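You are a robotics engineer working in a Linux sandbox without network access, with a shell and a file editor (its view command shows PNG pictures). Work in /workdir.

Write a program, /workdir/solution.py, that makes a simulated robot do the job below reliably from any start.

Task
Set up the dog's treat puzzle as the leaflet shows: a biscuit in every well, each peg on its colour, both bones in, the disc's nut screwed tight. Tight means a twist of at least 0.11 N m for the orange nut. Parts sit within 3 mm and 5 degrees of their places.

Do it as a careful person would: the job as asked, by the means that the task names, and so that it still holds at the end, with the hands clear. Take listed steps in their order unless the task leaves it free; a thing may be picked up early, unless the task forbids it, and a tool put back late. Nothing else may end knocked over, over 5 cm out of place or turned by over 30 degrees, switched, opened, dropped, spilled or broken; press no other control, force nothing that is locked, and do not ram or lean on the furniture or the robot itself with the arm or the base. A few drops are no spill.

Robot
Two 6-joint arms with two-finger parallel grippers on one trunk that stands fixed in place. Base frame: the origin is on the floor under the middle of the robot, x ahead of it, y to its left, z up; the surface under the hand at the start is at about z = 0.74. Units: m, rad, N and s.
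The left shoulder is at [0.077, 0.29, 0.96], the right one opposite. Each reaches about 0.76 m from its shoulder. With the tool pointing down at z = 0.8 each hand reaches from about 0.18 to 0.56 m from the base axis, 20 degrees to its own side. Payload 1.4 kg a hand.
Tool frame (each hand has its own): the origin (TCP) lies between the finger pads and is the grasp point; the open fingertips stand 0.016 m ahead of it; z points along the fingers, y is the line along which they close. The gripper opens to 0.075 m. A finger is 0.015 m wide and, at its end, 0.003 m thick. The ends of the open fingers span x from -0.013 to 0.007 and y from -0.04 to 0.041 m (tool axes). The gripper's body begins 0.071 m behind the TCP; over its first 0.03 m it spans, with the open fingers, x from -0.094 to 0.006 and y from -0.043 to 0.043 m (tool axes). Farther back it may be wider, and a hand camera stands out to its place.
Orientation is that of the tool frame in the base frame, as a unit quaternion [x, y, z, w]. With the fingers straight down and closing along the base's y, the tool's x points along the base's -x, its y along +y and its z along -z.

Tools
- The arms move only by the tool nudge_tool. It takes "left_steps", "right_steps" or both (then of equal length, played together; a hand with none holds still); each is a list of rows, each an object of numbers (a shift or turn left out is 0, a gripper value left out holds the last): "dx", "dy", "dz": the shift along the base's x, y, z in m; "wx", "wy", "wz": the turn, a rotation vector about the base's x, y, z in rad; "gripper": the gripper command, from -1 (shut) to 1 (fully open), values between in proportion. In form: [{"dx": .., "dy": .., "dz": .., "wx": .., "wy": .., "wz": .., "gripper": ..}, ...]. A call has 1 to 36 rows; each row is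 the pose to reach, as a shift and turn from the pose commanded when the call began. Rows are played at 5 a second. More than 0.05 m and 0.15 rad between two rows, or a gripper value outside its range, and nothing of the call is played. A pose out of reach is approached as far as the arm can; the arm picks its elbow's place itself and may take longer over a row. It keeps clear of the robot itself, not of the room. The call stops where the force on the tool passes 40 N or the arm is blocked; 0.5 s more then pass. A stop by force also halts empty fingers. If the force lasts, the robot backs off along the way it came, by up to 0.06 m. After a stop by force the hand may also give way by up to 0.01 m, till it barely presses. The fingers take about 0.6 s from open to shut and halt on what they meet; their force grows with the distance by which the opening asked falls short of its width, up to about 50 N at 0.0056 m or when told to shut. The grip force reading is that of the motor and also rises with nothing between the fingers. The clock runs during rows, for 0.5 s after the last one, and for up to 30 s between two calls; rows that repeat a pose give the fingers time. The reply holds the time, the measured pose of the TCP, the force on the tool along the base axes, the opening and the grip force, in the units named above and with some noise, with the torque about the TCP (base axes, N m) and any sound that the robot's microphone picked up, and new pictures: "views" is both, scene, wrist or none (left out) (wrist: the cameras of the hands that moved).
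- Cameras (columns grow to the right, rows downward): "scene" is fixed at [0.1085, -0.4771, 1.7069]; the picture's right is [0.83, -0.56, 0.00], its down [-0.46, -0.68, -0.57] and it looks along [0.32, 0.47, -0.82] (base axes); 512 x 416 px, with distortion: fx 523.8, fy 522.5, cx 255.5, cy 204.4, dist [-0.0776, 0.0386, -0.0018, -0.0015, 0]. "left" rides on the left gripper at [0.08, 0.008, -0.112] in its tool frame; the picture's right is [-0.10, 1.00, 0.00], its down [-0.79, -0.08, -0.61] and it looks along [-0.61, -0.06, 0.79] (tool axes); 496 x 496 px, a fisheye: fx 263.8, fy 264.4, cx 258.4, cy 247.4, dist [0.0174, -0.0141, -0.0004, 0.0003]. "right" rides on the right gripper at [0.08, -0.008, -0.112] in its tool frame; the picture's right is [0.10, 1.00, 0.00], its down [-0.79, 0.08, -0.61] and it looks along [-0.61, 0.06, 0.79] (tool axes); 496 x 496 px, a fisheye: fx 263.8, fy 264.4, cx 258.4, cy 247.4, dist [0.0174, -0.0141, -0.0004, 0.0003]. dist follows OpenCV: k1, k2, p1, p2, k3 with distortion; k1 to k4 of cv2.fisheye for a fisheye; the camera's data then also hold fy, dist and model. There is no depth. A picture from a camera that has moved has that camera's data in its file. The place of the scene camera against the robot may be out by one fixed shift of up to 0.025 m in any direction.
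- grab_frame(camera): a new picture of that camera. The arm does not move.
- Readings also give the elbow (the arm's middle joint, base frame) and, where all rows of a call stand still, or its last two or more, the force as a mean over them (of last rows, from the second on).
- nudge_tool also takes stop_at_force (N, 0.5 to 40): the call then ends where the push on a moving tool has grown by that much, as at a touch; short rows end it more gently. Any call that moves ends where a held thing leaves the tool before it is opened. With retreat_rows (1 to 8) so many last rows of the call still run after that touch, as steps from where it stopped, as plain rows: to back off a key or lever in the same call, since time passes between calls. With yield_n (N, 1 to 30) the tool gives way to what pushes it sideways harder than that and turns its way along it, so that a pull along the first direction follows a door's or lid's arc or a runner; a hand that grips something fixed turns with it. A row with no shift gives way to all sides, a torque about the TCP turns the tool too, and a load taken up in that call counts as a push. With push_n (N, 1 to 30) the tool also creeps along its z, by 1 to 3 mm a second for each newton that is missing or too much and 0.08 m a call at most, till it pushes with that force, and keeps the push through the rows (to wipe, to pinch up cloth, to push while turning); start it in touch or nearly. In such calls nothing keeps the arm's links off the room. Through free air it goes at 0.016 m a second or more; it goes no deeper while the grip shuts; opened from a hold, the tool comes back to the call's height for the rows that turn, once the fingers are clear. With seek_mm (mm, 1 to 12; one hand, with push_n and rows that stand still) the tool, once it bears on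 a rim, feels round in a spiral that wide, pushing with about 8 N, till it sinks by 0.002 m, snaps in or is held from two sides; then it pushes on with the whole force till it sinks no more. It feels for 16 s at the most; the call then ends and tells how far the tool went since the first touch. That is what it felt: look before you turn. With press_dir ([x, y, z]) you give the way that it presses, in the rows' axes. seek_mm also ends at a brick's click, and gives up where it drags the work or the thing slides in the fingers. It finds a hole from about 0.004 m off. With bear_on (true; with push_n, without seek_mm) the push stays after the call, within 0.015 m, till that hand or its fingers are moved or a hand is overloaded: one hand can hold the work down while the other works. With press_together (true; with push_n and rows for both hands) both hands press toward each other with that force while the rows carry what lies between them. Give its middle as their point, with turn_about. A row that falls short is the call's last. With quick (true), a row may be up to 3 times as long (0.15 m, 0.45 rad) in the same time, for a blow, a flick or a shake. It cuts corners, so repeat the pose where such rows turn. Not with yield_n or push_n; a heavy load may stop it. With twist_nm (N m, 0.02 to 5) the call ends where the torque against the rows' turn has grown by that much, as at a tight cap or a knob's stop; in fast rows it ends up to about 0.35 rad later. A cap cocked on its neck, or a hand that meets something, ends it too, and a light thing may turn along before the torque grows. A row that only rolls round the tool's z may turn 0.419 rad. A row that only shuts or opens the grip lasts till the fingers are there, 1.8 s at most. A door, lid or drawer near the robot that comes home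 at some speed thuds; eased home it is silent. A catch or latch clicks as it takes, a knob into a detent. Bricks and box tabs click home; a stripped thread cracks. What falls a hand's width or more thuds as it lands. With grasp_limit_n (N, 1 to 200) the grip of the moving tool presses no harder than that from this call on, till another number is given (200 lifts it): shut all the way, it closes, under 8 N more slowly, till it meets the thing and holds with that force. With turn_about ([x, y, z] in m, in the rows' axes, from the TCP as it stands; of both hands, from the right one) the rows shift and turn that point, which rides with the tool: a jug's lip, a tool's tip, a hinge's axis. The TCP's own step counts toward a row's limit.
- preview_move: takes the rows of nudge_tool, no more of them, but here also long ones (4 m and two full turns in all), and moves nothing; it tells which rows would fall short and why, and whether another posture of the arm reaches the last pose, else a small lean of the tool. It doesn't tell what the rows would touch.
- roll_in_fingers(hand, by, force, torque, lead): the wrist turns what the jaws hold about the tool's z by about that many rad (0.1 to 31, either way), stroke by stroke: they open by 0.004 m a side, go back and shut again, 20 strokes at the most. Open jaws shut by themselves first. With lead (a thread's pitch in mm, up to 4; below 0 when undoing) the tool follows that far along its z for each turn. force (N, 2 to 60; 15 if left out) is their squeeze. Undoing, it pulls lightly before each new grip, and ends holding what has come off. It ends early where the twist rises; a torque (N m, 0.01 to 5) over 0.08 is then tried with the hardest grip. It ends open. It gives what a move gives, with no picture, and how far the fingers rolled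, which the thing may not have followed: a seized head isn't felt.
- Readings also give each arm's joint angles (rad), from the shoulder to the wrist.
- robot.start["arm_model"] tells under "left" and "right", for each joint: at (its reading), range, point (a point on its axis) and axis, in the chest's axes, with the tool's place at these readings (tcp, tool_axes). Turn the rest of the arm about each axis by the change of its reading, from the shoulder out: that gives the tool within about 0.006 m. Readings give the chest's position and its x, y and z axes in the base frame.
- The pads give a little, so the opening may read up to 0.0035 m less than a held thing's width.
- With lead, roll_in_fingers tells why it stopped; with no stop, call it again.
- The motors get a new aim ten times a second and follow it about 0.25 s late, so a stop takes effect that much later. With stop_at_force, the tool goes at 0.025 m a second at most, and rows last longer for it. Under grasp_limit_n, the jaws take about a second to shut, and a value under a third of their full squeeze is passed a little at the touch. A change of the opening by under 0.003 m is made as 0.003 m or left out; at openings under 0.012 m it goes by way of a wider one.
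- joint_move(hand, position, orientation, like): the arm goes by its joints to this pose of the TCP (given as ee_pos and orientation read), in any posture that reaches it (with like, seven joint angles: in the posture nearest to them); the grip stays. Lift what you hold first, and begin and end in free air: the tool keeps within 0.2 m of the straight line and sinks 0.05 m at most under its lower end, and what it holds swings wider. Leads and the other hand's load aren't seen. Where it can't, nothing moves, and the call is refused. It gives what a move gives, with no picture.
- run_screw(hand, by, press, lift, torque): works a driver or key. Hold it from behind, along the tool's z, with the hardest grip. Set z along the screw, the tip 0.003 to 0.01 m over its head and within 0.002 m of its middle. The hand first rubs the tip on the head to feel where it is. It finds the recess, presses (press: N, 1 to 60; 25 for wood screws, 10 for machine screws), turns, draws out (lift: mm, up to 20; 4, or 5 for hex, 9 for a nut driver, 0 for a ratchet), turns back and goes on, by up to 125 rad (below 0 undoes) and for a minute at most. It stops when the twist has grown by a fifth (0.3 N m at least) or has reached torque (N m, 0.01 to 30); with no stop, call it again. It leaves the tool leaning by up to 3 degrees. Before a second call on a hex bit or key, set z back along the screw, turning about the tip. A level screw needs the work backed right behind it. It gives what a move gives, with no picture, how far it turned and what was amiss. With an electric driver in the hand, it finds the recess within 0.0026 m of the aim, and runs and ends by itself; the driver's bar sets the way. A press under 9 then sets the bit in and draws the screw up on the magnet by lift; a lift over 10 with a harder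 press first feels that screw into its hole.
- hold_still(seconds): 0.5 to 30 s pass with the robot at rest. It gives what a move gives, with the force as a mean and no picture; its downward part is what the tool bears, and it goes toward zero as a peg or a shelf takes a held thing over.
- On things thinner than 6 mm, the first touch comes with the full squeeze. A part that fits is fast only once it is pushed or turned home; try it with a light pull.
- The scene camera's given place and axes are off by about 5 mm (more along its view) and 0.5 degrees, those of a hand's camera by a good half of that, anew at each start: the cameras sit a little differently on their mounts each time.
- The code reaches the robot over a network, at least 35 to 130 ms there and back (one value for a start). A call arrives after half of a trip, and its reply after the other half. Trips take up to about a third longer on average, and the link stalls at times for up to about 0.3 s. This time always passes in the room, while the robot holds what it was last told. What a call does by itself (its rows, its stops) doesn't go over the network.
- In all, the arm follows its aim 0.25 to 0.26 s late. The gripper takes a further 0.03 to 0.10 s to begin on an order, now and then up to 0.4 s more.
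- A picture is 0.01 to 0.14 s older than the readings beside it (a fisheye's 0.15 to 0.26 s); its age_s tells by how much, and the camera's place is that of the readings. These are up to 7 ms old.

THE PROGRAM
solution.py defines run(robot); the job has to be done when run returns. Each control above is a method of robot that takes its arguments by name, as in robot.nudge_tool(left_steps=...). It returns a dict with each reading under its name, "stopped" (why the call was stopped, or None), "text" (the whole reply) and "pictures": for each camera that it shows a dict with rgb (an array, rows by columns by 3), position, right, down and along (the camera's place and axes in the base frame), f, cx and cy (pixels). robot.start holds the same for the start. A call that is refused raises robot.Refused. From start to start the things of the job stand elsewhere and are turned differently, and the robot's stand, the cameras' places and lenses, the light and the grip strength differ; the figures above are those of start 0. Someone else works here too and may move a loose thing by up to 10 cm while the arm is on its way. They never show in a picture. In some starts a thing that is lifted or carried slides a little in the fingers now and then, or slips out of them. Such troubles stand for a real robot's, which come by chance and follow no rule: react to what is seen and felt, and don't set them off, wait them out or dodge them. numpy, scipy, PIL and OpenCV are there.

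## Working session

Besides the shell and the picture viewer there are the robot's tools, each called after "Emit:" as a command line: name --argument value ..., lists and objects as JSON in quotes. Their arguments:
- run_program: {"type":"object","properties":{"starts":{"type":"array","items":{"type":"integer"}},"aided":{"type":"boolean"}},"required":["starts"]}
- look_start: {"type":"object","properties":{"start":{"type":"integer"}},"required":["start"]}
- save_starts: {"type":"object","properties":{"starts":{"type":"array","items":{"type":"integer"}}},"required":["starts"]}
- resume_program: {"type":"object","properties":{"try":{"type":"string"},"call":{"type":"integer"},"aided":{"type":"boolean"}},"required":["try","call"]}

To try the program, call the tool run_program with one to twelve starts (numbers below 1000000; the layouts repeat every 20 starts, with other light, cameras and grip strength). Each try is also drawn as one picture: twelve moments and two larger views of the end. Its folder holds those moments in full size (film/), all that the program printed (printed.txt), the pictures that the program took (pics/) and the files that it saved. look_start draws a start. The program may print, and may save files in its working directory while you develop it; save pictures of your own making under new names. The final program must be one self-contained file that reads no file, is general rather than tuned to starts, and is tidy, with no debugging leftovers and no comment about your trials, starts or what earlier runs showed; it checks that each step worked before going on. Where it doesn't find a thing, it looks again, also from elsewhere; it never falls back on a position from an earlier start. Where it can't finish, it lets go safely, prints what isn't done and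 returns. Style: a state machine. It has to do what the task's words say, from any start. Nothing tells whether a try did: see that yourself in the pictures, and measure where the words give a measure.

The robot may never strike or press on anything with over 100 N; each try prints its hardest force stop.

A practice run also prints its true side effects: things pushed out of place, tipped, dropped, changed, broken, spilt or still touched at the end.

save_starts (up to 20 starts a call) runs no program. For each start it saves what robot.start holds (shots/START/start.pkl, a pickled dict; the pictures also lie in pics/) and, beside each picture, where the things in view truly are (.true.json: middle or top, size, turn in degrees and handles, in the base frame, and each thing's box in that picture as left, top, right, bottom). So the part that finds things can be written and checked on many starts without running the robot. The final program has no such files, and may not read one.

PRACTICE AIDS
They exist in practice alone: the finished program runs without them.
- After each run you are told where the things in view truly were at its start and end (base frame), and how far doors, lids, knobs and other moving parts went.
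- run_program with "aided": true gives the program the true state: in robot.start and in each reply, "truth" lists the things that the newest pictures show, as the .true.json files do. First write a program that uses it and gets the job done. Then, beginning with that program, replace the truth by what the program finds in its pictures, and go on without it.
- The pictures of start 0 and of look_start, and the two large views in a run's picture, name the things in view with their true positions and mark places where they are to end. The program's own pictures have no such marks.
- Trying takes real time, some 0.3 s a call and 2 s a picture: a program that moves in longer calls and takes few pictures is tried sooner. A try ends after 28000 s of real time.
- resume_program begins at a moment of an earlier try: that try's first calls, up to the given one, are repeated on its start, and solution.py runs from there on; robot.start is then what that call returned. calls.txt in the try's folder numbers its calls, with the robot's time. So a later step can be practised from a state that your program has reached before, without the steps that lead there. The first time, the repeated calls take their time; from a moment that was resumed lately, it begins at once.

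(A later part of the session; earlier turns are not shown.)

```bash
cd /workdir && cat src/c_shapes.py src/d_arms.py
```

```text
# ---------------------------------------------------------------- the puzzle, in mm

BOARD_HALF = (110, 150)
BOARD_THICK = 38
SEAT_DEPTH = 6
WELL_RADIUS = 17.6
WELL_DEPTH = 29
SOCKET_RADIUS = 24.25
RECESS_HALF = (40, 24)
STUD_HEIGHT = 40
MAT_THICK = 8
SOCKETS = {"blue": (68, 110), "yellow": (0, 110), "red": (-68, 110)}
RECESSES = [(52, -110), (-52, -110)]
DISC_WELLS = [(30, 30), (30, -30), (-30, 30), (-30, -30)]
WELLS = [*SOCKETS.values(), *DISC_WELLS, *RECESSES]


def rim_depth(well):
    """How far a well's rim lies under the base's top."""
    return 0 if well in DISC_WELLS else SEAT_DEPTH


def entering_wood(rgb):
    return -np.minimum(length(tint_of(rgb) - tint_of(WOOD)), 0.6)


def leaving_top(rgb):
    return darker(rgb) - 2 * entering_wood(rgb)


class BoardShape(Shape):
    """The puzzle's base, in a frame at the foot of its stud with y toward the pegs."""

    def __init__(self):
        marks = [Mark(rectangle((0, 0, 0), *BOARD_HALF), leaving_top)]
        marks += [Mark(circle((*well, -rim_depth(well)), WELL_RADIUS), brighter) for well in WELLS]
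        marks += [Mark(rectangle((*recess, 0), *RECESS_HALF), brighter) for recess in RECESSES]
        marks += [Mark(circle((*socket, 0), 31.4, 48), entering_wood) for socket in SOCKETS.values()]
        block = extruded(rectangle((0, 0, -BOARD_THICK), *BOARD_HALF), BOARD_THICK)
        super().__init__([block, lathed((4, 0), (4, STUD_HEIGHT))], marks)

    def lines(self, eye, spacing):
        for mark in self.marks:
            line = mark.outline(eye, 1.5 * spacing)
            yield line[:, ~self.covers(eye, line[0], 2 * MM)], mark.cue

    def covers(self, eye, points, margin=0.5 * MM):
        """Which points lie behind the stud, or under the top and not in view through an opening."""
        sunk = points[:, 2] < -1.5 * MM
        crossing = self.crossing(eye, points)
        beneath = sunk & np.all(abs(crossing) < BOARD_HALF, 1) & ~self.opens(crossing, margin / MM)
        block, stud = self.solids
        behind = sunk & (block.gap(points) > 0) & (block.entry(eye, points) < 1)
        return beneath | behind | (stud.entry(eye, points, margin) < 1)

    @staticmethod
    def opens(places, margin):
        """Which places in the plane of the top lie within a hollow."""
        return np.any([length(places - well) < WELL_RADIUS - margin for well in DISC_WELLS]
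                      + [length(places - socket) < SOCKET_RADIUS - margin for socket in SOCKETS.values()]
                      + [np.all(abs(places - recess) + margin < RECESS_HALF, -1) for recess in RECESSES], 0)

    def camouflages(self, eye, points, colour):
        """Which points of a thing of this colour are seen against the ring of the same colour."""
        if colour not in SOCKETS:
            return False
        return abs(length(self.crossing(eye, points) - SOCKETS[colour]) - 27.8) < 5

    @staticmethod
    def crossing(eye, points):
        """Where the lines of sight meet the plane of the top, in mm."""
        return (points + (eye - points) * (points[:, 2:] / (points[:, 2:] - eye[2])))[:, :2] / MM


def peg_shape(colour):
    foot = lathed((21.2, 0), (23.3, 1.5), (23.6, 12), (22, 14.3), (17.4, 22))
    return Shape([foot, lathed((17.4, 22), (16.7, 40.3), (15, 42))], [], colour + " peg", [colour])


def disc_shape():
    angles = np.linspace(-22.8, 22.8, 12) * DEG
    arc = np.stack([np.cos(angles), np.sin(angles), 0 * angles], -1)
    window = Mark(np.vstack([60.8 * arc, 23.8 * arc[::-1]]) + 6 * UP, entering("green"), wall=6)
    plate = Solid(circle((0, 0, 0), 70.2, 90) * MM, circle((0, 0, 6), 70.2, 90) * MM)
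    hole = Mark(circle((0, 0, 26), 4.5), brighter)
    return Shape([plate, lathed((16, 6), (16, 26))], [window, hole], "disc", ["green"], 2 * np.pi)


def bone_shape(sunk=0.0):
    """The lid's length lies along x. So much of its thickness may be out of sight in a recess."""
    lid = extruded(rectangle((0, 0, sunk), 39, 23), 6 - sunk)
    shaft = extruded(rectangle((0, 0, 6), 25, 7.3), 18)
    knuckles = [lathed((8, 6), (8, 24), middle=(x, y)) for x in (25, -25) for y in (5.8, -5.8)]
    return Shape([lid, shaft, *knuckles], [], "bone", ["cream"], np.pi)


class LyingShape(Shape):
    """A round thing on its side, with its top toward x."""

    def __init__(self, upright):
        self.upright = upright
        self.frame = pose((-upright.height / 2, 0, upright.radius), rotation([0, np.pi / 2, 0]))
        solids = [Solid(carried(self.frame, solid.points)) for solid in upright.solids]
        super().__init__(solids, [], upright.name, upright.colours, 2 * np.pi, upright.contrast)

    def lines(self, eye, spacing):
        for line, cue in self.upright.lines(carried(inverse(self.frame), eye), spacing):
            line = line @ self.frame[:3, :3].T
            line[0] += self.frame[:3, 3]
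            yield line, cue


def finger_solids(width):
    tip = [(7.8, 0, 14.7), (-6.7, 0, 14.7), (7.8, 1.2, 14.7), (-6.7, 2, 14.7)]
    knee = [(8, 0, -14.8), (-29.6, 0.4, -14.8), (8, 6.3, -14.8), (-29.6, 10.7, -14.8)]
    root = [(8, 2.5, -57.3), (-63.6, 2.5, -57.3), (8, 23.8, -57.3), (-63.6, 32.8, -57.3)]
    sides = [[(np.array(ring) * MM + [0, width / 2, 0]) * [1, side, 1] for ring in (tip, knee, root)]
             for side in (1, -1)]
    return [Solid(*rings[k:k + 2]) for rings in sides for k in (0, 1)]


class FingertipShape(Shape):
    """The ends of the open fingers, in the tool's frame."""

    def lines(self, eye, spacing):
        for line, _ in super().lines(eye, spacing):
            yield line[:, line[0][:, 2] > -30 * MM], brighter


BOARD = BoardShape()
BISCUIT = Shape([lathed((8.5, 0), (10, 1.8), (10, 16.2), (8.5, 18))],
                [Mark(circle((0, 0, 18), 5.5), less_red), Mark(circle((0, 0, 0), 5.5), less_red, facing=-1)],
                "biscuit", ["crust", "marrow"], contrast=0.5)
LYING_BISCUIT = LyingShape(BISCUIT)
NUT = Shape([lathed((17, 7), (17, 21.3))], [Mark(circle((0, 0, 21.3), 4.1), brighter)], "nut", ["orange", "rust"],
            contrast=0.5)
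DISC = disc_shape()
DISC_RIM = Shape([extruded(rectangle((0, 0, 0), 20, 4.7), 6)], name="disc's rim")
RIM_FRAME = level((65.5 * MM, 0, 0), 90 * DEG)
BONE = bone_shape()
SEATED_BONE = bone_shape(sunk=5.6)
PEGS = {colour: peg_shape(colour) for colour in SOCKETS}
OPEN_WIDTH = 75 * MM
FINGERTIPS = FingertipShape(finger_solids(OPEN_WIDTH), colours=["cream"])
HAND_BODY = extruded(rectangle((-45, 0, -112), 53, 75), 55)
CAMERA_BODY = extruded(rectangle((80, 0, -135), 22, 25), 40)


@functools.lru_cache
def hand_shape(width):
    return Shape([*finger_solids(width), HAND_BODY, CAMERA_BODY])


# ---------------------------------------------------------------- arms

JOINTS = [0, 1, 3, 4, 5, 6]
LINK_MASSES = [1.47, 0.98, 0.87, 0.7]
ROW_TIME = 0.2
JOINT_SPEED = 0.55
LEAST_BEND = 0.55

# What makes a hand's true pose differ from its reading, with the usual value and spread of each part:
# joint zeros, sag under the links' weight, play, the arm's stand, the camera's mount, and the warp that is left.
ZERO, SAG, PLAY, STAND, MOUNT = (slice(k, k + 6) for k in range(0, 30, 6))
WARP, DRIFT = slice(30, 45), slice(39, 45)
USUAL_FAULTS = np.array([0, 5, 0, 8, 0, 0, 0, 0.7, 0, 5, 5, 0, -2.4, -0.6, -0.4, -0.2, -1.1, -0.4,
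                         4, 0, 0, 0, -17, 0] + [0] * 21) / 1000
FAULT_SPREADS = np.array([10, 20, 20, 70, 40, 40, 0.01, 0.5, 1, 3, 3, 0.01, 0.5, 0.5, 0.6, 0.5, 0.4, 0.4,
                          5, 5, 5, 3, 6, 2, 3, 3, 3, 6, 6, 6,
                          12, 12, 8, 5, 2, 12, 4, 2, 4, 0.9, 0.7, 0.7, 1.5, 2, 1.5]) / 1000
FAULTS = len(USUAL_FAULTS)


class Arm:
    """An arm's chain of joints, as its motors read it."""

    def __init__(self, model, chest):
        self.rest = np.array(model["at"])[JOINTS]
        self.limits = np.array(model["range"])[JOINTS]
        self.points = np.array(model["point"])[JOINTS] + chest
        self.axes = unit(np.array(model["axis"])[JOINTS])
        self.tool = pose(np.add(model["tcp"], chest), squared(model["tool_axes"]))

    def chain(self, angles):
        """The tool's pose, and each joint's place and axis."""
        frame, points, axes = np.eye(4), [], []
        for point, axis, turn in zip(self.points, self.axes, rotation(self.axes * (angles - self.rest)[:, None])):
            points.append(carried(frame, point))
            axes.append(frame[:3, :3] @ axis)
            frame = frame @ pose(point - turn @ point, turn)
        return frame @ self.tool, np.array(points), np.array(axes)

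    def jacobian(self, angles, point):
        _, points, axes = self.chain(angles)
        return np.vstack([np.cross(axes, point - points).T, axes.T])

    def weight_torques(self, angles):
        tool, points, axes = self.chain(angles)
        middles = [points[1:3].mean(0), points[2:4].mean(0), points[4], points[5] + 0.04 * tool[:3, 2]]
        return np.array([sum(axes[joint] @ np.cross(middles[link] - points[joint], -9.81 * LINK_MASSES[link] * UP)
                             for link in range(int(np.clip(joint - 1, 0, 3)), 4)) for joint in range(6)])

    def solve(self, target, angles):
        """The joint angles for a pose, and whether they reach it with room to spare."""
        scale = np.array([1, 1, 1, 0.2, 0.2, 0.2])
        low, high = (self.limits + [[0.1, -0.1], [0.1, -0.1], [0.35, -0.1], [0.1, -0.08], [0.1, -0.1], [0.1, -0.1]]).T
        for _ in range(25):
            tool, points, axes = self.chain(angles)
            miss = scale * step_to(tool, target)
            if length(miss) < 2e-5:
                return angles, bool(np.all((angles > low) & (angles < high)))
            slopes = scale[:, None] * np.vstack([np.cross(axes, tool[:3, 3] - points).T, axes.T])
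            step = np.linalg.solve(slopes.T @ slopes + 1e-5 * np.eye(6), slopes.T @ miss)
            angles = np.clip(angles + step * min(1, 0.5 / abs(step).max()), *self.limits.T)
        return angles, False


class Calibration:
    """A Kalman filter over both arms' faults and the board's place (x, y, z, yaw)."""

    SIZE = 2 * FAULTS + 4
    BOARD_PART = slice(2 * FAULTS, SIZE)

    def __init__(self):
        self.values = np.r_[USUAL_FAULTS, USUAL_FAULTS, np.zeros(4)]
        self.covariance = np.diag(np.r_[FAULT_SPREADS, FAULT_SPREADS, np.ones(4)] ** 2)

    @property
    def board(self):
        return level(self.values[self.BOARD_PART][:3], self.values[self.BOARD_PART][3])

    def restart_board(self, frame):
        self.values[self.BOARD_PART] = np.r_[frame[:3, 3], yaw_of(frame)]
        self.covariance[self.BOARD_PART, self.BOARD_PART] += np.diag([0.01, 0.01, 1e-6, 0.25])

    def loosen_board(self):
        """A hand that has pressed on the base may have shifted it."""
        self.covariance[self.BOARD_PART, self.BOARD_PART] += np.diag([0.7 * MM, 0.7 * MM, 0, 0.3 * DEG]) ** 2

    def travel(self, hand, turns):
        """The drift, which no model explains, is renewed as the joints turn."""
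        index = np.arange(self.SIZE)[hand.slot][DRIFT]
        kept = np.exp(-0.005 - length(turns) / 1.0)
        self.values[index] *= kept
        self.covariance[index] *= kept
        self.covariance[:, index] *= kept
        self.covariance[index, index] += (1 - kept ** 2) * FAULT_SPREADS[DRIFT] ** 2

    def absorb(self, measure, information, floor):
        """measure() gives a pose's miss under the present values, and its slopes."""
        noise = np.linalg.inv(information + 1e-3 * np.eye(6)) + np.diag(np.square(floor))
        before = self.values.copy()
        for _ in range(3):
            miss, slopes = measure()
            gain = self.covariance @ slopes.T @ np.linalg.inv(slopes @ self.covariance @ slopes.T + noise)
            self.values = before + gain @ (miss + slopes @ (self.values - before))
        self.covariance -= gain @ slopes @ self.covariance
        self.covariance = (self.covariance + self.covariance.T) / 2

    def board_slopes(self, hand):
        """How the board's pose, as the hand's camera sees it, changes with the filter's values."""
        slopes = np.zeros((6, self.SIZE))
        slopes[:, hand.slot] = -hand.camera_slopes(self.board[:3, 3])
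        slopes[:, self.BOARD_PART] = np.eye(6)[:, [0, 1, 2, 5]]
        return slopes

    def board_spread(self, hand):
        slopes = self.board_slopes(hand)
        return np.sqrt(np.diag(slopes @ self.covariance @ slopes.T))

    def see_board(self, hand, fit):
        seen = inverse(fit.picture.camera) @ fit.pose
        self.absorb(lambda: (step_to(self.board, hand.camera @ seen), self.board_slopes(hand)),
                    fit.information, [2e-4] * 3 + [1e-3] * 3)

    def see_fingers(self, hand, fit):
        """The fit's poses are in the tool's frame."""
        seen = inverse(fit.picture.camera) @ fit.pose
        slopes = np.zeros((6, self.SIZE))
        slopes[:, hand.slot][:, MOUNT] = -rigid(np.eye(3), -hand.mount[:3, 3])
        self.absorb(lambda: (step_to(np.eye(4), hand.mount @ seen), slopes), fit.information, [2e-4] * 3 + [8e-3] * 3)


class Stopped(Exception):
    """A move met something on its way."""


class Hand:
    """Moves one hand in true poses and takes its pictures."""

    def __init__(self, robot, side, calibration):
        self.robot, self.side, self.calibration = robot, side, calibration
        self.slot = slice(0, FAULTS) if side == "left" else slice(FAULTS, 2 * FAULTS)
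        start = robot.start
        self.arm = Arm(start["arm_model"][side], start["chest position"])
        self.shoulder = self.arm.points[0]
        self.home = self.shoulder + [0.36, 0, -0.06]
        home_angles = self.arm.solve(pose(self.home, tool_axes(0, 0)), self.arm.rest)[0]
        self.home_slopes = np.vstack([self.arm.jacobian(home_angles, self.home)[:3], np.zeros((3, 6))])
        self.angles, self.slack = self.arm.rest, np.zeros(6)
        self.gains = np.ones(3)
        self.read(start)
        camera = start["pictures"][side]
        camera = pose(camera["position"], squared([camera["right"], camera["down"], camera["along"]]))
        self.nominal_mount = inverse(self.reading) @ camera
        self.command, self.lag = self.reading, np.zeros(6)

    def read(self, reply):
        side = self.side
        angles = np.array(reply[side + "_joint angles"])[JOINTS]
        tool = self.arm.chain(angles)[0]
        slopes = self.arm.jacobian(angles, tool[:3, 3])[:3]
        miss = reply[side + "_ee_pos"] - tool[:3, 3]
        angles += slopes.T @ np.linalg.solve(slopes @ slopes.T + 0.01 * np.eye(3), miss)
        self.calibration.travel(self, angles - self.angles)
        self.slack = np.clip(self.slack + (angles - self.angles) / 0.003, -1, 1)
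        self.angles = angles
        self.reading = self.arm.chain(angles)[0]
        self.width = reply[side + "_width"]
        self.force = np.array(reply.get(side + "_mean force", reply[side + "_ft_force"]))
        self.twist = reply[side + "_torque"][2]
        self.reply = reply

    # ---- true poses

    @property
    def faults(self):
        return self.calibration.values[self.slot]

    def true_angles(self, angles):
        faults = self.faults
        return angles + faults[ZERO] + faults[SAG] * self.arm.weight_torques(angles) + faults[PLAY] * self.slack

    def warps(self, angles, point):
        """The shifts and turns of a tool at this point that go with each part of the warp."""
        stretch = np.vstack([np.diag(point - self.home), np.zeros((3, 3))])
        in_plane = rigid(rotation(self.heading_to(point) * UP), np.zeros(3))[:, [0, 2, 4]]
        straightness = 1 / max(angles[2] - 0.25, 0.37) - 1
        return np.hstack([stretch, in_plane, straightness * in_plane, np.eye(6)])

    def true_pose(self, angles):
        """The joints' zeros turn the tool everywhere, but at its home they don't shift it."""
        faults = self.faults
        stand = moved(pose(self.shoulder), faults[STAND] - self.home_slopes @ faults[ZERO]) @ pose(-self.shoulder)
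        tool = stand @ self.arm.chain(self.true_angles(angles))[0]
        return moved(tool, self.warps(angles, tool[:3, 3]) @ faults[WARP])

    @property
    def tool(self):
        return self.true_pose(self.angles)

    frame = tool

    @property
    def mount(self):
        return moved(self.nominal_mount, self.faults[MOUNT])

    @property
    def camera(self):
        return self.tool @ self.mount

    def camera_slopes(self, point):
        """How a point that rides with the camera shifts and turns with each fault."""
        tool, angles = self.tool, self.true_angles(self.angles)
        lever = point - tool[:3, 3]
        joints = self.arm.jacobian(angles, self.arm.chain(angles)[0][:3, 3] + lever)
        return np.hstack([joints - self.home_slopes, joints * self.arm.weight_torques(self.angles), joints * self.slack,
                          rigid(np.eye(3), point - self.shoulder), rigid(tool[:3, :3], point - self.camera[:3, 3]),
                          rigid(np.eye(3), lever) @ self.warps(self.angles, tool[:3, 3])])

    def angles_for(self, target):
        """The readings at which the tool truly has this pose, and whether it is in easy reach."""
        angles, aim = self.angles, moved(target, step_to(self.tool, self.reading))
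        for _ in range(3):
            angles, reached = self.arm.solve(aim, angles)
            aim = moved(self.arm.chain(angles)[0], step_to(self.true_pose(angles), target))
        return angles, reached

    def bend_at(self, target):
        """How far the elbow is from straight at this pose; zero where it is out of reach."""
        angles, reached = self.angles_for(target)
        return angles[2] if reached else 0.0

    def reaches(self, target):
        return self.bend_at(target) > 0.6

    def heading_to(self, point):
        return np.arctan2(*(point - self.shoulder)[1::-1])

    # ---- moves

    def play(self, commands, grip=None, **options):
        """Runs the rows to these commanded poses. Returns why the robot stopped, if it did."""
        for first in range(0, len(commands), 36):
            rows = [dict(zip(("dx", "dy", "dz", "wx", "wy", "wz"), step_to(self.command, command).tolist()))
                    for command in commands[first:first + 36]]
            if grip is not None:
                rows[0]["gripper"] = float(np.clip(2 * grip / OPEN_WIDTH - 1, -1, 1))
            self.read(self.robot.nudge_tool(**{self.side + "_steps": rows}, **options))
            self.command = commands[first:first + 36][-1]
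            if self.reply["stopped"] or "out of reach" in self.reply["text"]:
                self.command = self.reading
                return self.reply["stopped"] or "out of reach"
        return None

    def command_for(self, target):
        """The command for a true pose. An arm that is nearly straight swings, so it stops short of that."""
        command = moved(self.arm.chain(self.angles_for(target)[0])[0], self.lag)
        for _ in range(50):
            if self.arm.solve(command, self.angles)[0][2] > LEAST_BEND:
                break
            command[:2, 3] += 1 * MM * unit(self.shoulder[:2] - command[:2, 3])
        return command

    def rows_through(self, targets, speed):
        """Commanded poses for a path that starts and ends gently and that the joints can keep up with."""
        path, times, angles = [self.command], [0.0], self.arm.solve(self.command, self.angles)[0]
        for target in targets:
            start = path[-1]
            step = step_to(start, self.command_for(target))
            span = max(length(step[:3]), 0.27 * length(step[3:])) + 1e-6
            count = int(np.ceil(span / (15 * MM)))
            for k in range(1, count + 1):
                path.append(moved(start, step * k / count))
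                before, angles = angles, self.arm.solve(path[-1], angles)[0]
                times.append(times[-1] + max(span / count / speed, abs(angles - before).max() / JOINT_SPEED))
        count = int(np.ceil(times[-1] / ROW_TIME + 1.3))
        paces = np.minimum(np.minimum(np.arange(count), np.arange(count)[::-1]) / 2 + 0.5, 1)
        places = np.interp(np.cumsum(paces) / paces.sum() * times[-1], times, np.arange(len(path)))
        index = np.minimum(places.astype(int), len(path) - 2)
        return [moved(path[k], step_to(path[k], path[k + 1]) * (place - k)) for k, place in zip(index, places)]

    def go(self, *targets, speed=0.16, grip=None, **options):
        """Moves through true poses in free air."""
        rows = self.rows_through(targets, speed)
        reason = self.play(rows + rows[-1:], grip, **options)
        if reason:
            raise Stopped(reason)

    def correct(self, miss):
        """From now on the commands lead their targets by so much more."""
        self.lag = np.clip(self.lag + miss, *np.outer([-1, 1], [8 * MM] * 3 + [2 * DEG] * 3))

    def settle(self, target, across=1 * MM, upright=1.5 * MM, tries=6):
        """Corrects what friction and tremor leave of a move. Returns how far off the tool was."""
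        first = step_to(self.tool, target)
        for attempt in range(tries):
            miss = step_to(self.tool, target)
            if length(miss[:2]) < across and abs(miss[2]) < upright and length(miss[3:]) < 1.5 * DEG:
                break
            if attempt:
                self.correct(0.6 * miss)
            self.go(target, speed=0.03)
        trace("settle", None, step_to(self.tool, target), attempt)
        return length(first[:3])

    def relax(self):
        """Brings the command back to where the tool is."""
        step = step_to(self.command, self.reading)
        count = int(max(length(step[:3]) / (30 * MM), length(step[3:]) / 0.1)) + 1
        self.play([moved(self.command, step * min(k / count, 1)) for k in range(1, count + 2)])

    def grip(self, width, force=None):
        options = {} if force is None else {"grasp_limit_n": force}
        self.play([self.command] * 2, width, **options)

    def picture(self):
        self.read(self.robot.hold_still(seconds=0.5))
        reply = self.robot.grab_frame(camera=self.side)
        fingers = [(self.mount, solid) for solid in (*finger_solids(self.width), HAND_BODY)]
        return Picture(reply["pictures"][self.side], self.camera, self.gains, fingers)
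```

```bash
cd /workdir && cat src/e_scene.py
```

```text
# ---------------------------------------------------------------- what is where

TABLE_HEIGHT = 0.74
FARTHEST = 0.74
CELL = 4 * MM

# The parts, each with a colour that gives it away and the area of that colour in square mm.
SOUGHT = [(DISC, "green", 14000), *[(peg, colour, 1900) for colour, peg in PEGS.items()], (BONE, "cream", 3600),
          (NUT, "orange", 900), (BISCUIT, "marrow", 95), (BISCUIT, "crust", 400)]


def spread_of(across, upright, lean, turn):
    """How far a pose may be off, from mm and degrees."""
    return np.array([across * MM, across * MM, upright * MM, lean * DEG, lean * DEG, turn * DEG])


def postures(shape, colour, fallen):
    """The ways that a part may lie: its shape and axes then, and where the middle of this colour is."""
    def turned(shape, spot, lean=0.0, step=20):
        ways = np.arange(0, 360, 60) * DEG if lean else [0]
        return [(shape, rotation(lean * rotation(way * UP)[0]) @ rotation(yaw * UP), np.array(spot))
                for way in ways for yaw in np.arange(0, shape.period or 1 * DEG, step * DEG)]

    if colour == "marrow":
        lying = turned(LYING_BISCUIT, (9 * MM, 0, 10 * MM), step=30)
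        return turned(BISCUIT, (0, 0, BISCUIT.height)) + fallen * lying
    if colour == "crust":
        return fallen * (turned(BISCUIT, BISCUIT.middle) + turned(LYING_BISCUIT, (0, 0, 10 * MM), step=30))
    spot = (0, 0, 0.6 * shape.height)
    return turned(shape, spot) + fallen * turned(shape, spot, lean=15 * DEG, step=45)


def board_template(yaw):
    """The bare base as it looks from above."""
    steps = (np.arange(97) - 48) * CELL / MM
    points = np.stack(np.meshgrid(steps, steps, indexing="ij"), -1) @ rotation(yaw * UP)[:2, :2]
    image = np.full((97, 97, 3), (80, 55, 40), np.float32)
    image[np.all(abs(points) < BOARD_HALF, -1)] = WOOD
    for colour, socket in SOCKETS.items():
        redness, yellowness = COLOURS[colour][:2]
        image[length(points - socket) < 31] = 80 * np.exp([redness, 0, -yellowness])
    for well in WELLS:
        image[length(points - well) < WELL_RADIUS + 2] = (45, 30, 18)
    return image


def board_guesses(picture, height):
    """The likeliest poses of the base, by matching its look against the picture laid flat."""
    def features(rgb):
        return np.dstack([brighter(rgb), 0.8 * tint_of(rgb)]).astype(np.float32)

    xs, ys = np.arange(0.1, 0.95, CELL), np.arange(-0.6, 0.7, CELL)
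    points = carried(inverse(picture.camera), np.stack(np.meshgrid(xs, ys, [height], indexing="ij"), -1)[:, :, 0])
    visible = picture.shows(points.reshape(-1, 3)).reshape(points.shape[:2])
    flat = features(picture.colours(picture.pixels(points))) * visible[..., None]
    around = cv2.GaussianBlur(flat, (0, 0), 8) / (cv2.GaussianBlur(1.0 * visible, (0, 0), 8)[..., None] + 1e-6)
    flat = ((flat - around) * visible[..., None]).astype(np.float32)
    found = []
    for yaw in np.arange(-180, 180, 4) * DEG:
        template = features(board_template(yaw))
        template -= cv2.GaussianBlur(template, (0, 0), 8)
        scores = cv2.GaussianBlur(cv2.matchTemplate(flat, template, cv2.TM_CCORR), (0, 0), 1)
        _, score, _, (column, row) = cv2.minMaxLoc(scores)
        found.append((-score, xs[row + 48], ys[column + 48], yaw))
    return [level((x, y, height), yaw) for _, x, y, yaw in sorted(found)[:5]]


def balance(picture, board):
    """Gains that give the base's bare wood its usual colour."""
    spots = [(x, y, 0) for x in (-90, -80, 80, 90) for y in range(-70, 71, 10)]
    points = carried(inverse(picture.camera) @ board, np.array(spots) * MM)
    points = points[picture.shows(points)]
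    if len(points) < 10:
        return np.ones(3)
    return WOOD / np.median(picture.colours(picture.pixels(points)), 0)


def blobs(picture, colour, area, board):
    """The middles of the patches of a colour that could be about this many square metres of the table."""
    smooth = cv2.GaussianBlur(picture.rgb, (0, 0), 0.8)
    mask = (unlike(smooth, colour) < 1) & (smooth.mean(-1) > (70 if colour == "cream" else 20))
    if colour == "crust":
        # The base's wood has much the same colour.
        far = picture.on_plane(np.argwhere(mask)[:, ::-1], TABLE_HEIGHT - 0.1)
        eye, far = (carried(inverse(board), points) for points in (picture.camera[:3, 3], far))
        mask[mask] = np.isinf(BOARD.solids[0].entry(eye, far, 2 * MM))
    mask = cv2.morphologyEx(mask.astype(np.uint8), cv2.MORPH_OPEN, np.ones((3, 3), np.uint8))
    _, _, stats, middles = cv2.connectedComponentsWithStats(mask)
    distances = length(picture.on_plane(middles, TABLE_HEIGHT) - picture.camera[:3, 3])
    sizes = stats[:, cv2.CC_STAT_AREA] * (distances / picture.focal[0]) ** 2 / area
    return middles[(sizes > 0.15) & (sizes < 3) & (distances < 0.45) & (np.arange(len(sizes)) > 0)]


class Thing:
    """A part, which lies about or rides on a hand or on the base."""

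    def __init__(self, shape, frame):
        self.shape, self.carrier, self.local = shape, None, frame
        self.fit = None

    @property
    def pose(self):
        return self.local if self.carrier is None else self.carrier.frame @ self.local

    @property
    def middle(self):
        return carried(self.pose, self.shape.middle)

    def put(self, frame, carrier):
        self.carrier, self.local = carrier, frame if carrier is None else inverse(carrier.frame) @ frame

    def covers(self, eye, points):
        frame = inverse(self.pose)
        eye, points = carried(frame, eye), carried(frame, points)
        near = length(np.cross(unit(points - eye), self.shape.middle - eye)) < self.shape.extent + 2 * MM
        if near.any():
            near[near] = np.any([solid.entry(eye, points[near], 1.5 * MM) < 1 for solid in self.shape.solids], 0)
        return near


class Scene:
    """What the cameras have found: the base, and the parts about it, on it and in the hands."""

    def __init__(self):
        self.calibration = Calibration()
        self.things = []

    @property
    def frame(self):
        return self.calibration.board

    @property
    def table(self):
        return self.frame[2, 3] - BOARD_THICK * MM

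    def place(self, shape, x, y, z):
        """A mark for where a part belongs on the base, given in mm."""
        mark = Thing(shape, None)
        mark.put(self.frame @ pose(np.array([x, y, z]) * MM), self)
        return mark

    def on_board(self, point, margin=0.0):
        return bool(np.all(abs(carried(inverse(self.frame), point)[:2]) < np.multiply(BOARD_HALF, MM) + margin))

    def sunk(self, thing):
        """How deep a thing is in one of the base's hollows."""
        return max(self.frame[2, 3] - thing.pose[2, 3], 0) * self.on_board(thing.middle)

    def loose(self, shape=None):
        return [thing for thing in self.things
                if thing.carrier is None and (shape is None or thing.shape.name == shape.name)]

    def forget(self, *things):
        self.things = [thing for thing in self.things if thing not in things]

    def placed(self, shape=None):
        return [thing for thing in self.things if thing.carrier is self and shape in (None, thing.shape)]

    def at(self, goal):
        """The part that is at or near the place of this mark, if any."""
        return next((thing for thing in self.placed() + self.loose()
                     if thing.shape is goal.shape and length(thing.middle - goal.middle) < 15 * MM), None)

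    def hidden(self, but=None, board=True):
        """A test for the points that the base and the things, but one, hide from an eye."""
        def covered(eye, points):
            found = np.zeros(len(points), bool)
            if board:
                local = carried(inverse(self.frame), eye), carried(inverse(self.frame), points)
                found |= BOARD.covers(*local) | BOARD.camouflages(*local, but and but.shape.colours[0])
            for thing in self.things:
                if thing is not but:
                    found |= thing.covers(eye, points)
            return found
        return covered

    def room(self, shape, frame, but=None):
        """About how far a shape at this pose is from the base and from what stands about."""
        others = [(thing.shape, thing.pose) for thing in self.loose() + self.placed() if thing is not but]
        return min(shape.gap_to(other, inverse(frame) @ at) for other, at in [(BOARD, self.frame), *others])

    # ---- the base

    def look(self, hand):
        """A new picture. If the base shows in it, that corrects the hand's calibration."""
        picture = hand.picture()
        spread = 3 * self.calibration.board_spread(hand) + spread_of(2, 2, 0.5, 0.5)
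        for reaches, slack in (((6, 4, 2), 1), ((20, 16, 12, 8, 5, 3, 2), 3)):
            fit = Fit(picture, BOARD, self.frame, slack * spread, reaches, self.hidden(board=False))
            picture.board_fit = fit
            if fit.count > 60 and fit.share > 0.65:
                self.calibration.see_board(hand, fit)
                break
        else:
            if len(fit.points) > 200:
                self.find_board(hand, picture)
        picture.camera = hand.camera
        return picture

    def find_board(self, hand, picture):
        """Looks for the base anywhere in the picture. Returns whether it is there."""
        fits = [Fit(picture, BOARD, guess, spread_of(20, 20, 5, 5), (20, 14, 10, 6, 3, 2), self.hidden(board=False))
                for guess in board_guesses(picture, TABLE_HEIGHT + BOARD_THICK * MM)]
        fit = max(fits, key=lambda fit: fit.count * fit.share)
        if fit.count < 120 or fit.share < 0.75:
            return False
        trace('board', None, fit.pose[:3, 3], round(fit.share, 2), fit.count)
        self.calibration.restart_board(level(np.r_[fit.pose[:2, 3], TABLE_HEIGHT + BOARD_THICK * MM], yaw_of(fit.pose)))
        self.calibration.see_board(hand, fit)
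        hand.gains = hand.gains * balance(picture, fit.pose)
        return True

    # ---- the parts

    def match(self, picture, shape, guess, spread, reaches, known=None):
        """The shape's fit near a guess, if its outline and colour bear it out. A biscuit is faint against wood."""
        fit = Fit(picture, shape, guess, spread, reaches, self.hidden(known))
        faint = shape.name == "biscuit" and self.on_board(guess[:3, 3])
        if fit.count < 14 or fit.share < (0.55 - 0.18 * faint if known else 0.75):
            return None
        inner = carried(inverse(picture.camera) @ fit.pose, 0.8 * fit.points + 0.2 * shape.middle)
        inner = inner[picture.shows(inner)]
        alike = np.mean(unlike(picture.colours(picture.pixels(inner)), *shape.colours) < 1.6) if len(inner) else 0
        return fit if alike > (0.25 if known else 0.6) else None

    def in_view(self, picture, thing):
        points = carried(thing.pose, thing.shape.points[::5])
        clear = picture.shows(carried(inverse(picture.camera), points))
        clear &= ~self.hidden(thing)(picture.camera[:3, 3], points)
        return clear.mean() > 0.7 and length(thing.middle - picture.camera[:3, 3]) < 0.4

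    def ground(self, point):
        """About the height that a loose thing stands at here, and its doubt in mm."""
        if not self.on_board(point):
            return self.table + MAT_THICK * MM / 2, 3.5
        return self.frame[2, 3] - SEAT_DEPTH * MM * BOARD.opens(carried(inverse(self.frame), point)[:2] / MM, 3), 1.5

    def refit(self, picture, thing):
        """Measures a thing anew that lies about or sits on the stud. Returns whether it was there."""
        guess, turn = thing.pose, 10 if thing.shape.period else 0.5
        flat, sight = level(guess[:3, 3], yaw_of(guess)), thing.middle - picture.camera[:3, 3]
        height, upright = (guess[2, 3], 3) if thing.carrier else self.ground(guess[:3, 3])
        flat[:3, 3] += sight * (height - guess[2, 3]) / sight[2]
        standing, further = spread_of(6, upright, 0.5, turn), np.r_[9 * MM * unit(sight[:2]), 0, 0, 0, 0]
        attempts = [(flat, standing, (4, 3, 2), 0.0), (flat, standing, (10, 7, 5, 3, 2), 0.0)]
        if thing.carrier is None:
            attempts += [(moved(flat, step), standing, (8, 5, 3, 2), 0.05) for step in (further, -further)]
        if thing.shape.name != "biscuit":
            attempts.append((guess, spread_of(6, 6, 6, turn), (8, 6, 4, 3, 2), 0.15))
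        best, merit = None, 0.0
        for start, spread, reaches, doubt in attempts:
            fit = self.match(picture, thing.shape, start, spread, reaches, thing) if merit < 0.85 else None
            if fit and fit.share - doubt > merit:
                best, merit = fit, fit.share - doubt
        if best:
            thing.put(best.pose, thing.carrier)
            thing.fit = best
        return bool(best)

    def refit_load(self, picture, thing):
        """Follows a thing in the fingers. It is taken to have slid only where the picture shows that clearly."""
        axes = rotation(heading_of(thing.carrier.tool) * UP)
        # A biscuit is too small to show how it leans.
        lean = 0.6 if thing.shape.name == "biscuit" else 4
        attempts = [((0.7, 0.3, 0.7), (0.3, 0.6, 0.5), (3, 2)), ((4, 0.7, 4), (0.5, lean, 1), (12, 8, 5, 3, 2))]
        steady, slid = (Fit(picture, thing.shape, thing.pose, np.r_[np.multiply(shifts, MM), np.multiply(turns, DEG)],
                            reaches, self.hidden(thing), axes) for shifts, turns, reaches in attempts)
        fit = slid if slid.share > steady.share + 0.12 and slid.count > steady.count else steady
        trace("fits", thing, [], round(steady.share, 2), steady.count, round(slid.share, 2), slid.count)
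        if fit.share > 0.6 and fit.count > 20:
            thing.put(fit.pose, thing.carrier)

    def sits(self, picture, thing, goal):
        """Whether a part's outline is seen just where it is when the part is in its place."""
        shape = SEATED_BONE if thing.shape is BONE else thing.shape
        turn, reaches = (10, (8, 5, 3, 2)) if shape is DISC else (1, (3, 2))
        guess = level(goal.pose[:3, 3], yaw_of(thing.pose))
        fit = self.match(picture, shape, guess, spread_of(0.5, 0.3, 0.2, turn), reaches, thing)
        trace("sits", thing, step_to(goal.pose, fit.pose) if fit else [], fit and (round(fit.share, 2), fit.count))
        if not fit or fit.share < 0.78:
            return False
        miss = step_to(goal.pose, fit.pose)
        if length(miss[:2]) > 2.2 * MM or miss[2] > 1.3 * MM or lean_of(fit.pose) > 2 * DEG:
            return False
        thing.put(fit.pose, self)
        return True

    def holds_biscuit(self, picture, well):
        """Whether a well shows a biscuit's marrow, or something bright on its black floor."""
        eye = carried(inverse(self.frame), picture.camera[:3, 3])
        mouth = np.r_[well, -rim_depth(well)] * MM

        def seen(depth):
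            grid = np.mgrid[-15:16, -15:16, -depth:1 - depth].reshape(3, -1).T
            points = (grid[length(grid[:, :2]) < 15] + [*well, 0]) * MM
            points = carried(self.frame, points[length(BOARD.crossing(eye - mouth, points - mouth)) < 16])
            points = carried(inverse(picture.camera), points[~self.hidden()(picture.camera[:3, 3], points)])
            points = points[picture.shows(points)]
            return picture.colours(picture.pixels(points)) if len(points) else np.zeros((0, 3))

        top, floor = seen(WELL_DEPTH - 18), seen(WELL_DEPTH)
        marrow = np.sum((unlike(top, "marrow") < 1) & (top.mean(-1) > 22))
        bright = np.sum(floor.mean(-1) > 0.4 * WOOD.mean())
        trace("well", None, [], well, len(top), int(marrow), len(floor), int(bright))
        return marrow > 25 or (len(floor) > 150 and bright > 0.2 * len(floor))

    def take_stock(self, picture, fallen=None):
        """Brings the list of loose things up to date with a picture. Parts of the fallen kind may lie any way."""
        for thing in self.loose():
            if self.in_view(picture, thing) and not self.refit(picture, thing):
                self.forget(thing)
        for shape, colour, area in SOUGHT:
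            ways = postures(shape, colour, shape is fallen)
            for pixel in blobs(picture, colour, area * MM ** 2, self.frame) if ways else []:
                fits = [self.recognise(picture, pixel, *way) for way in ways]
                fit = max(filter(None, fits), key=lambda fit: fit.count * fit.share, default=None)
                if fit and not self.is_known(shape, fit.pose[:3, 3]):
                    self.things.append(Thing(fit.shape, fit.pose))
        self.forget(*[thing for thing in self.loose() if self.sunk(thing) > 16 * MM])

    def recognise(self, picture, pixel, shape, axes, spot):
        """The fit of a new thing that has a patch of colour at this spot of its own, if there is one."""
        eye, lean = picture.camera[:3, 3], lean_of(axes)
        height = spot[2] + shape.radius * np.sin(lean)
        ground, upright = self.ground(picture.on_plane(pixel, self.frame[2, 3] + height))
        point = picture.on_plane(pixel, ground + height)
        foot = point - axes @ spot
        if foot[0] > FARTHEST or self.is_known(shape, foot) or spot[0] * axes[:, 0] @ (eye - point) < 0:
            return None
        if not picture.shows(carried(inverse(picture.camera), [point]))[0] or self.hidden()(eye, point[None])[0]:
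            return None
        spread = spread_of(15, 10 if lean else upright, 10 if lean else 0.5, 20 if shape.period else 0.5)
        reach = np.clip(0.5 * shape.radius * picture.focal[0] / length(foot - eye), 4, 12)
        return self.match(picture, shape, pose(foot, axes), spread, (reach, reach, max(reach / 2, 3), 2))

    def is_known(self, shape, foot):
        return any(thing.shape.name == shape.name and length(thing.pose[:3, 3] - foot) < 1.2 * shape.radius
                   for thing in self.things)
```

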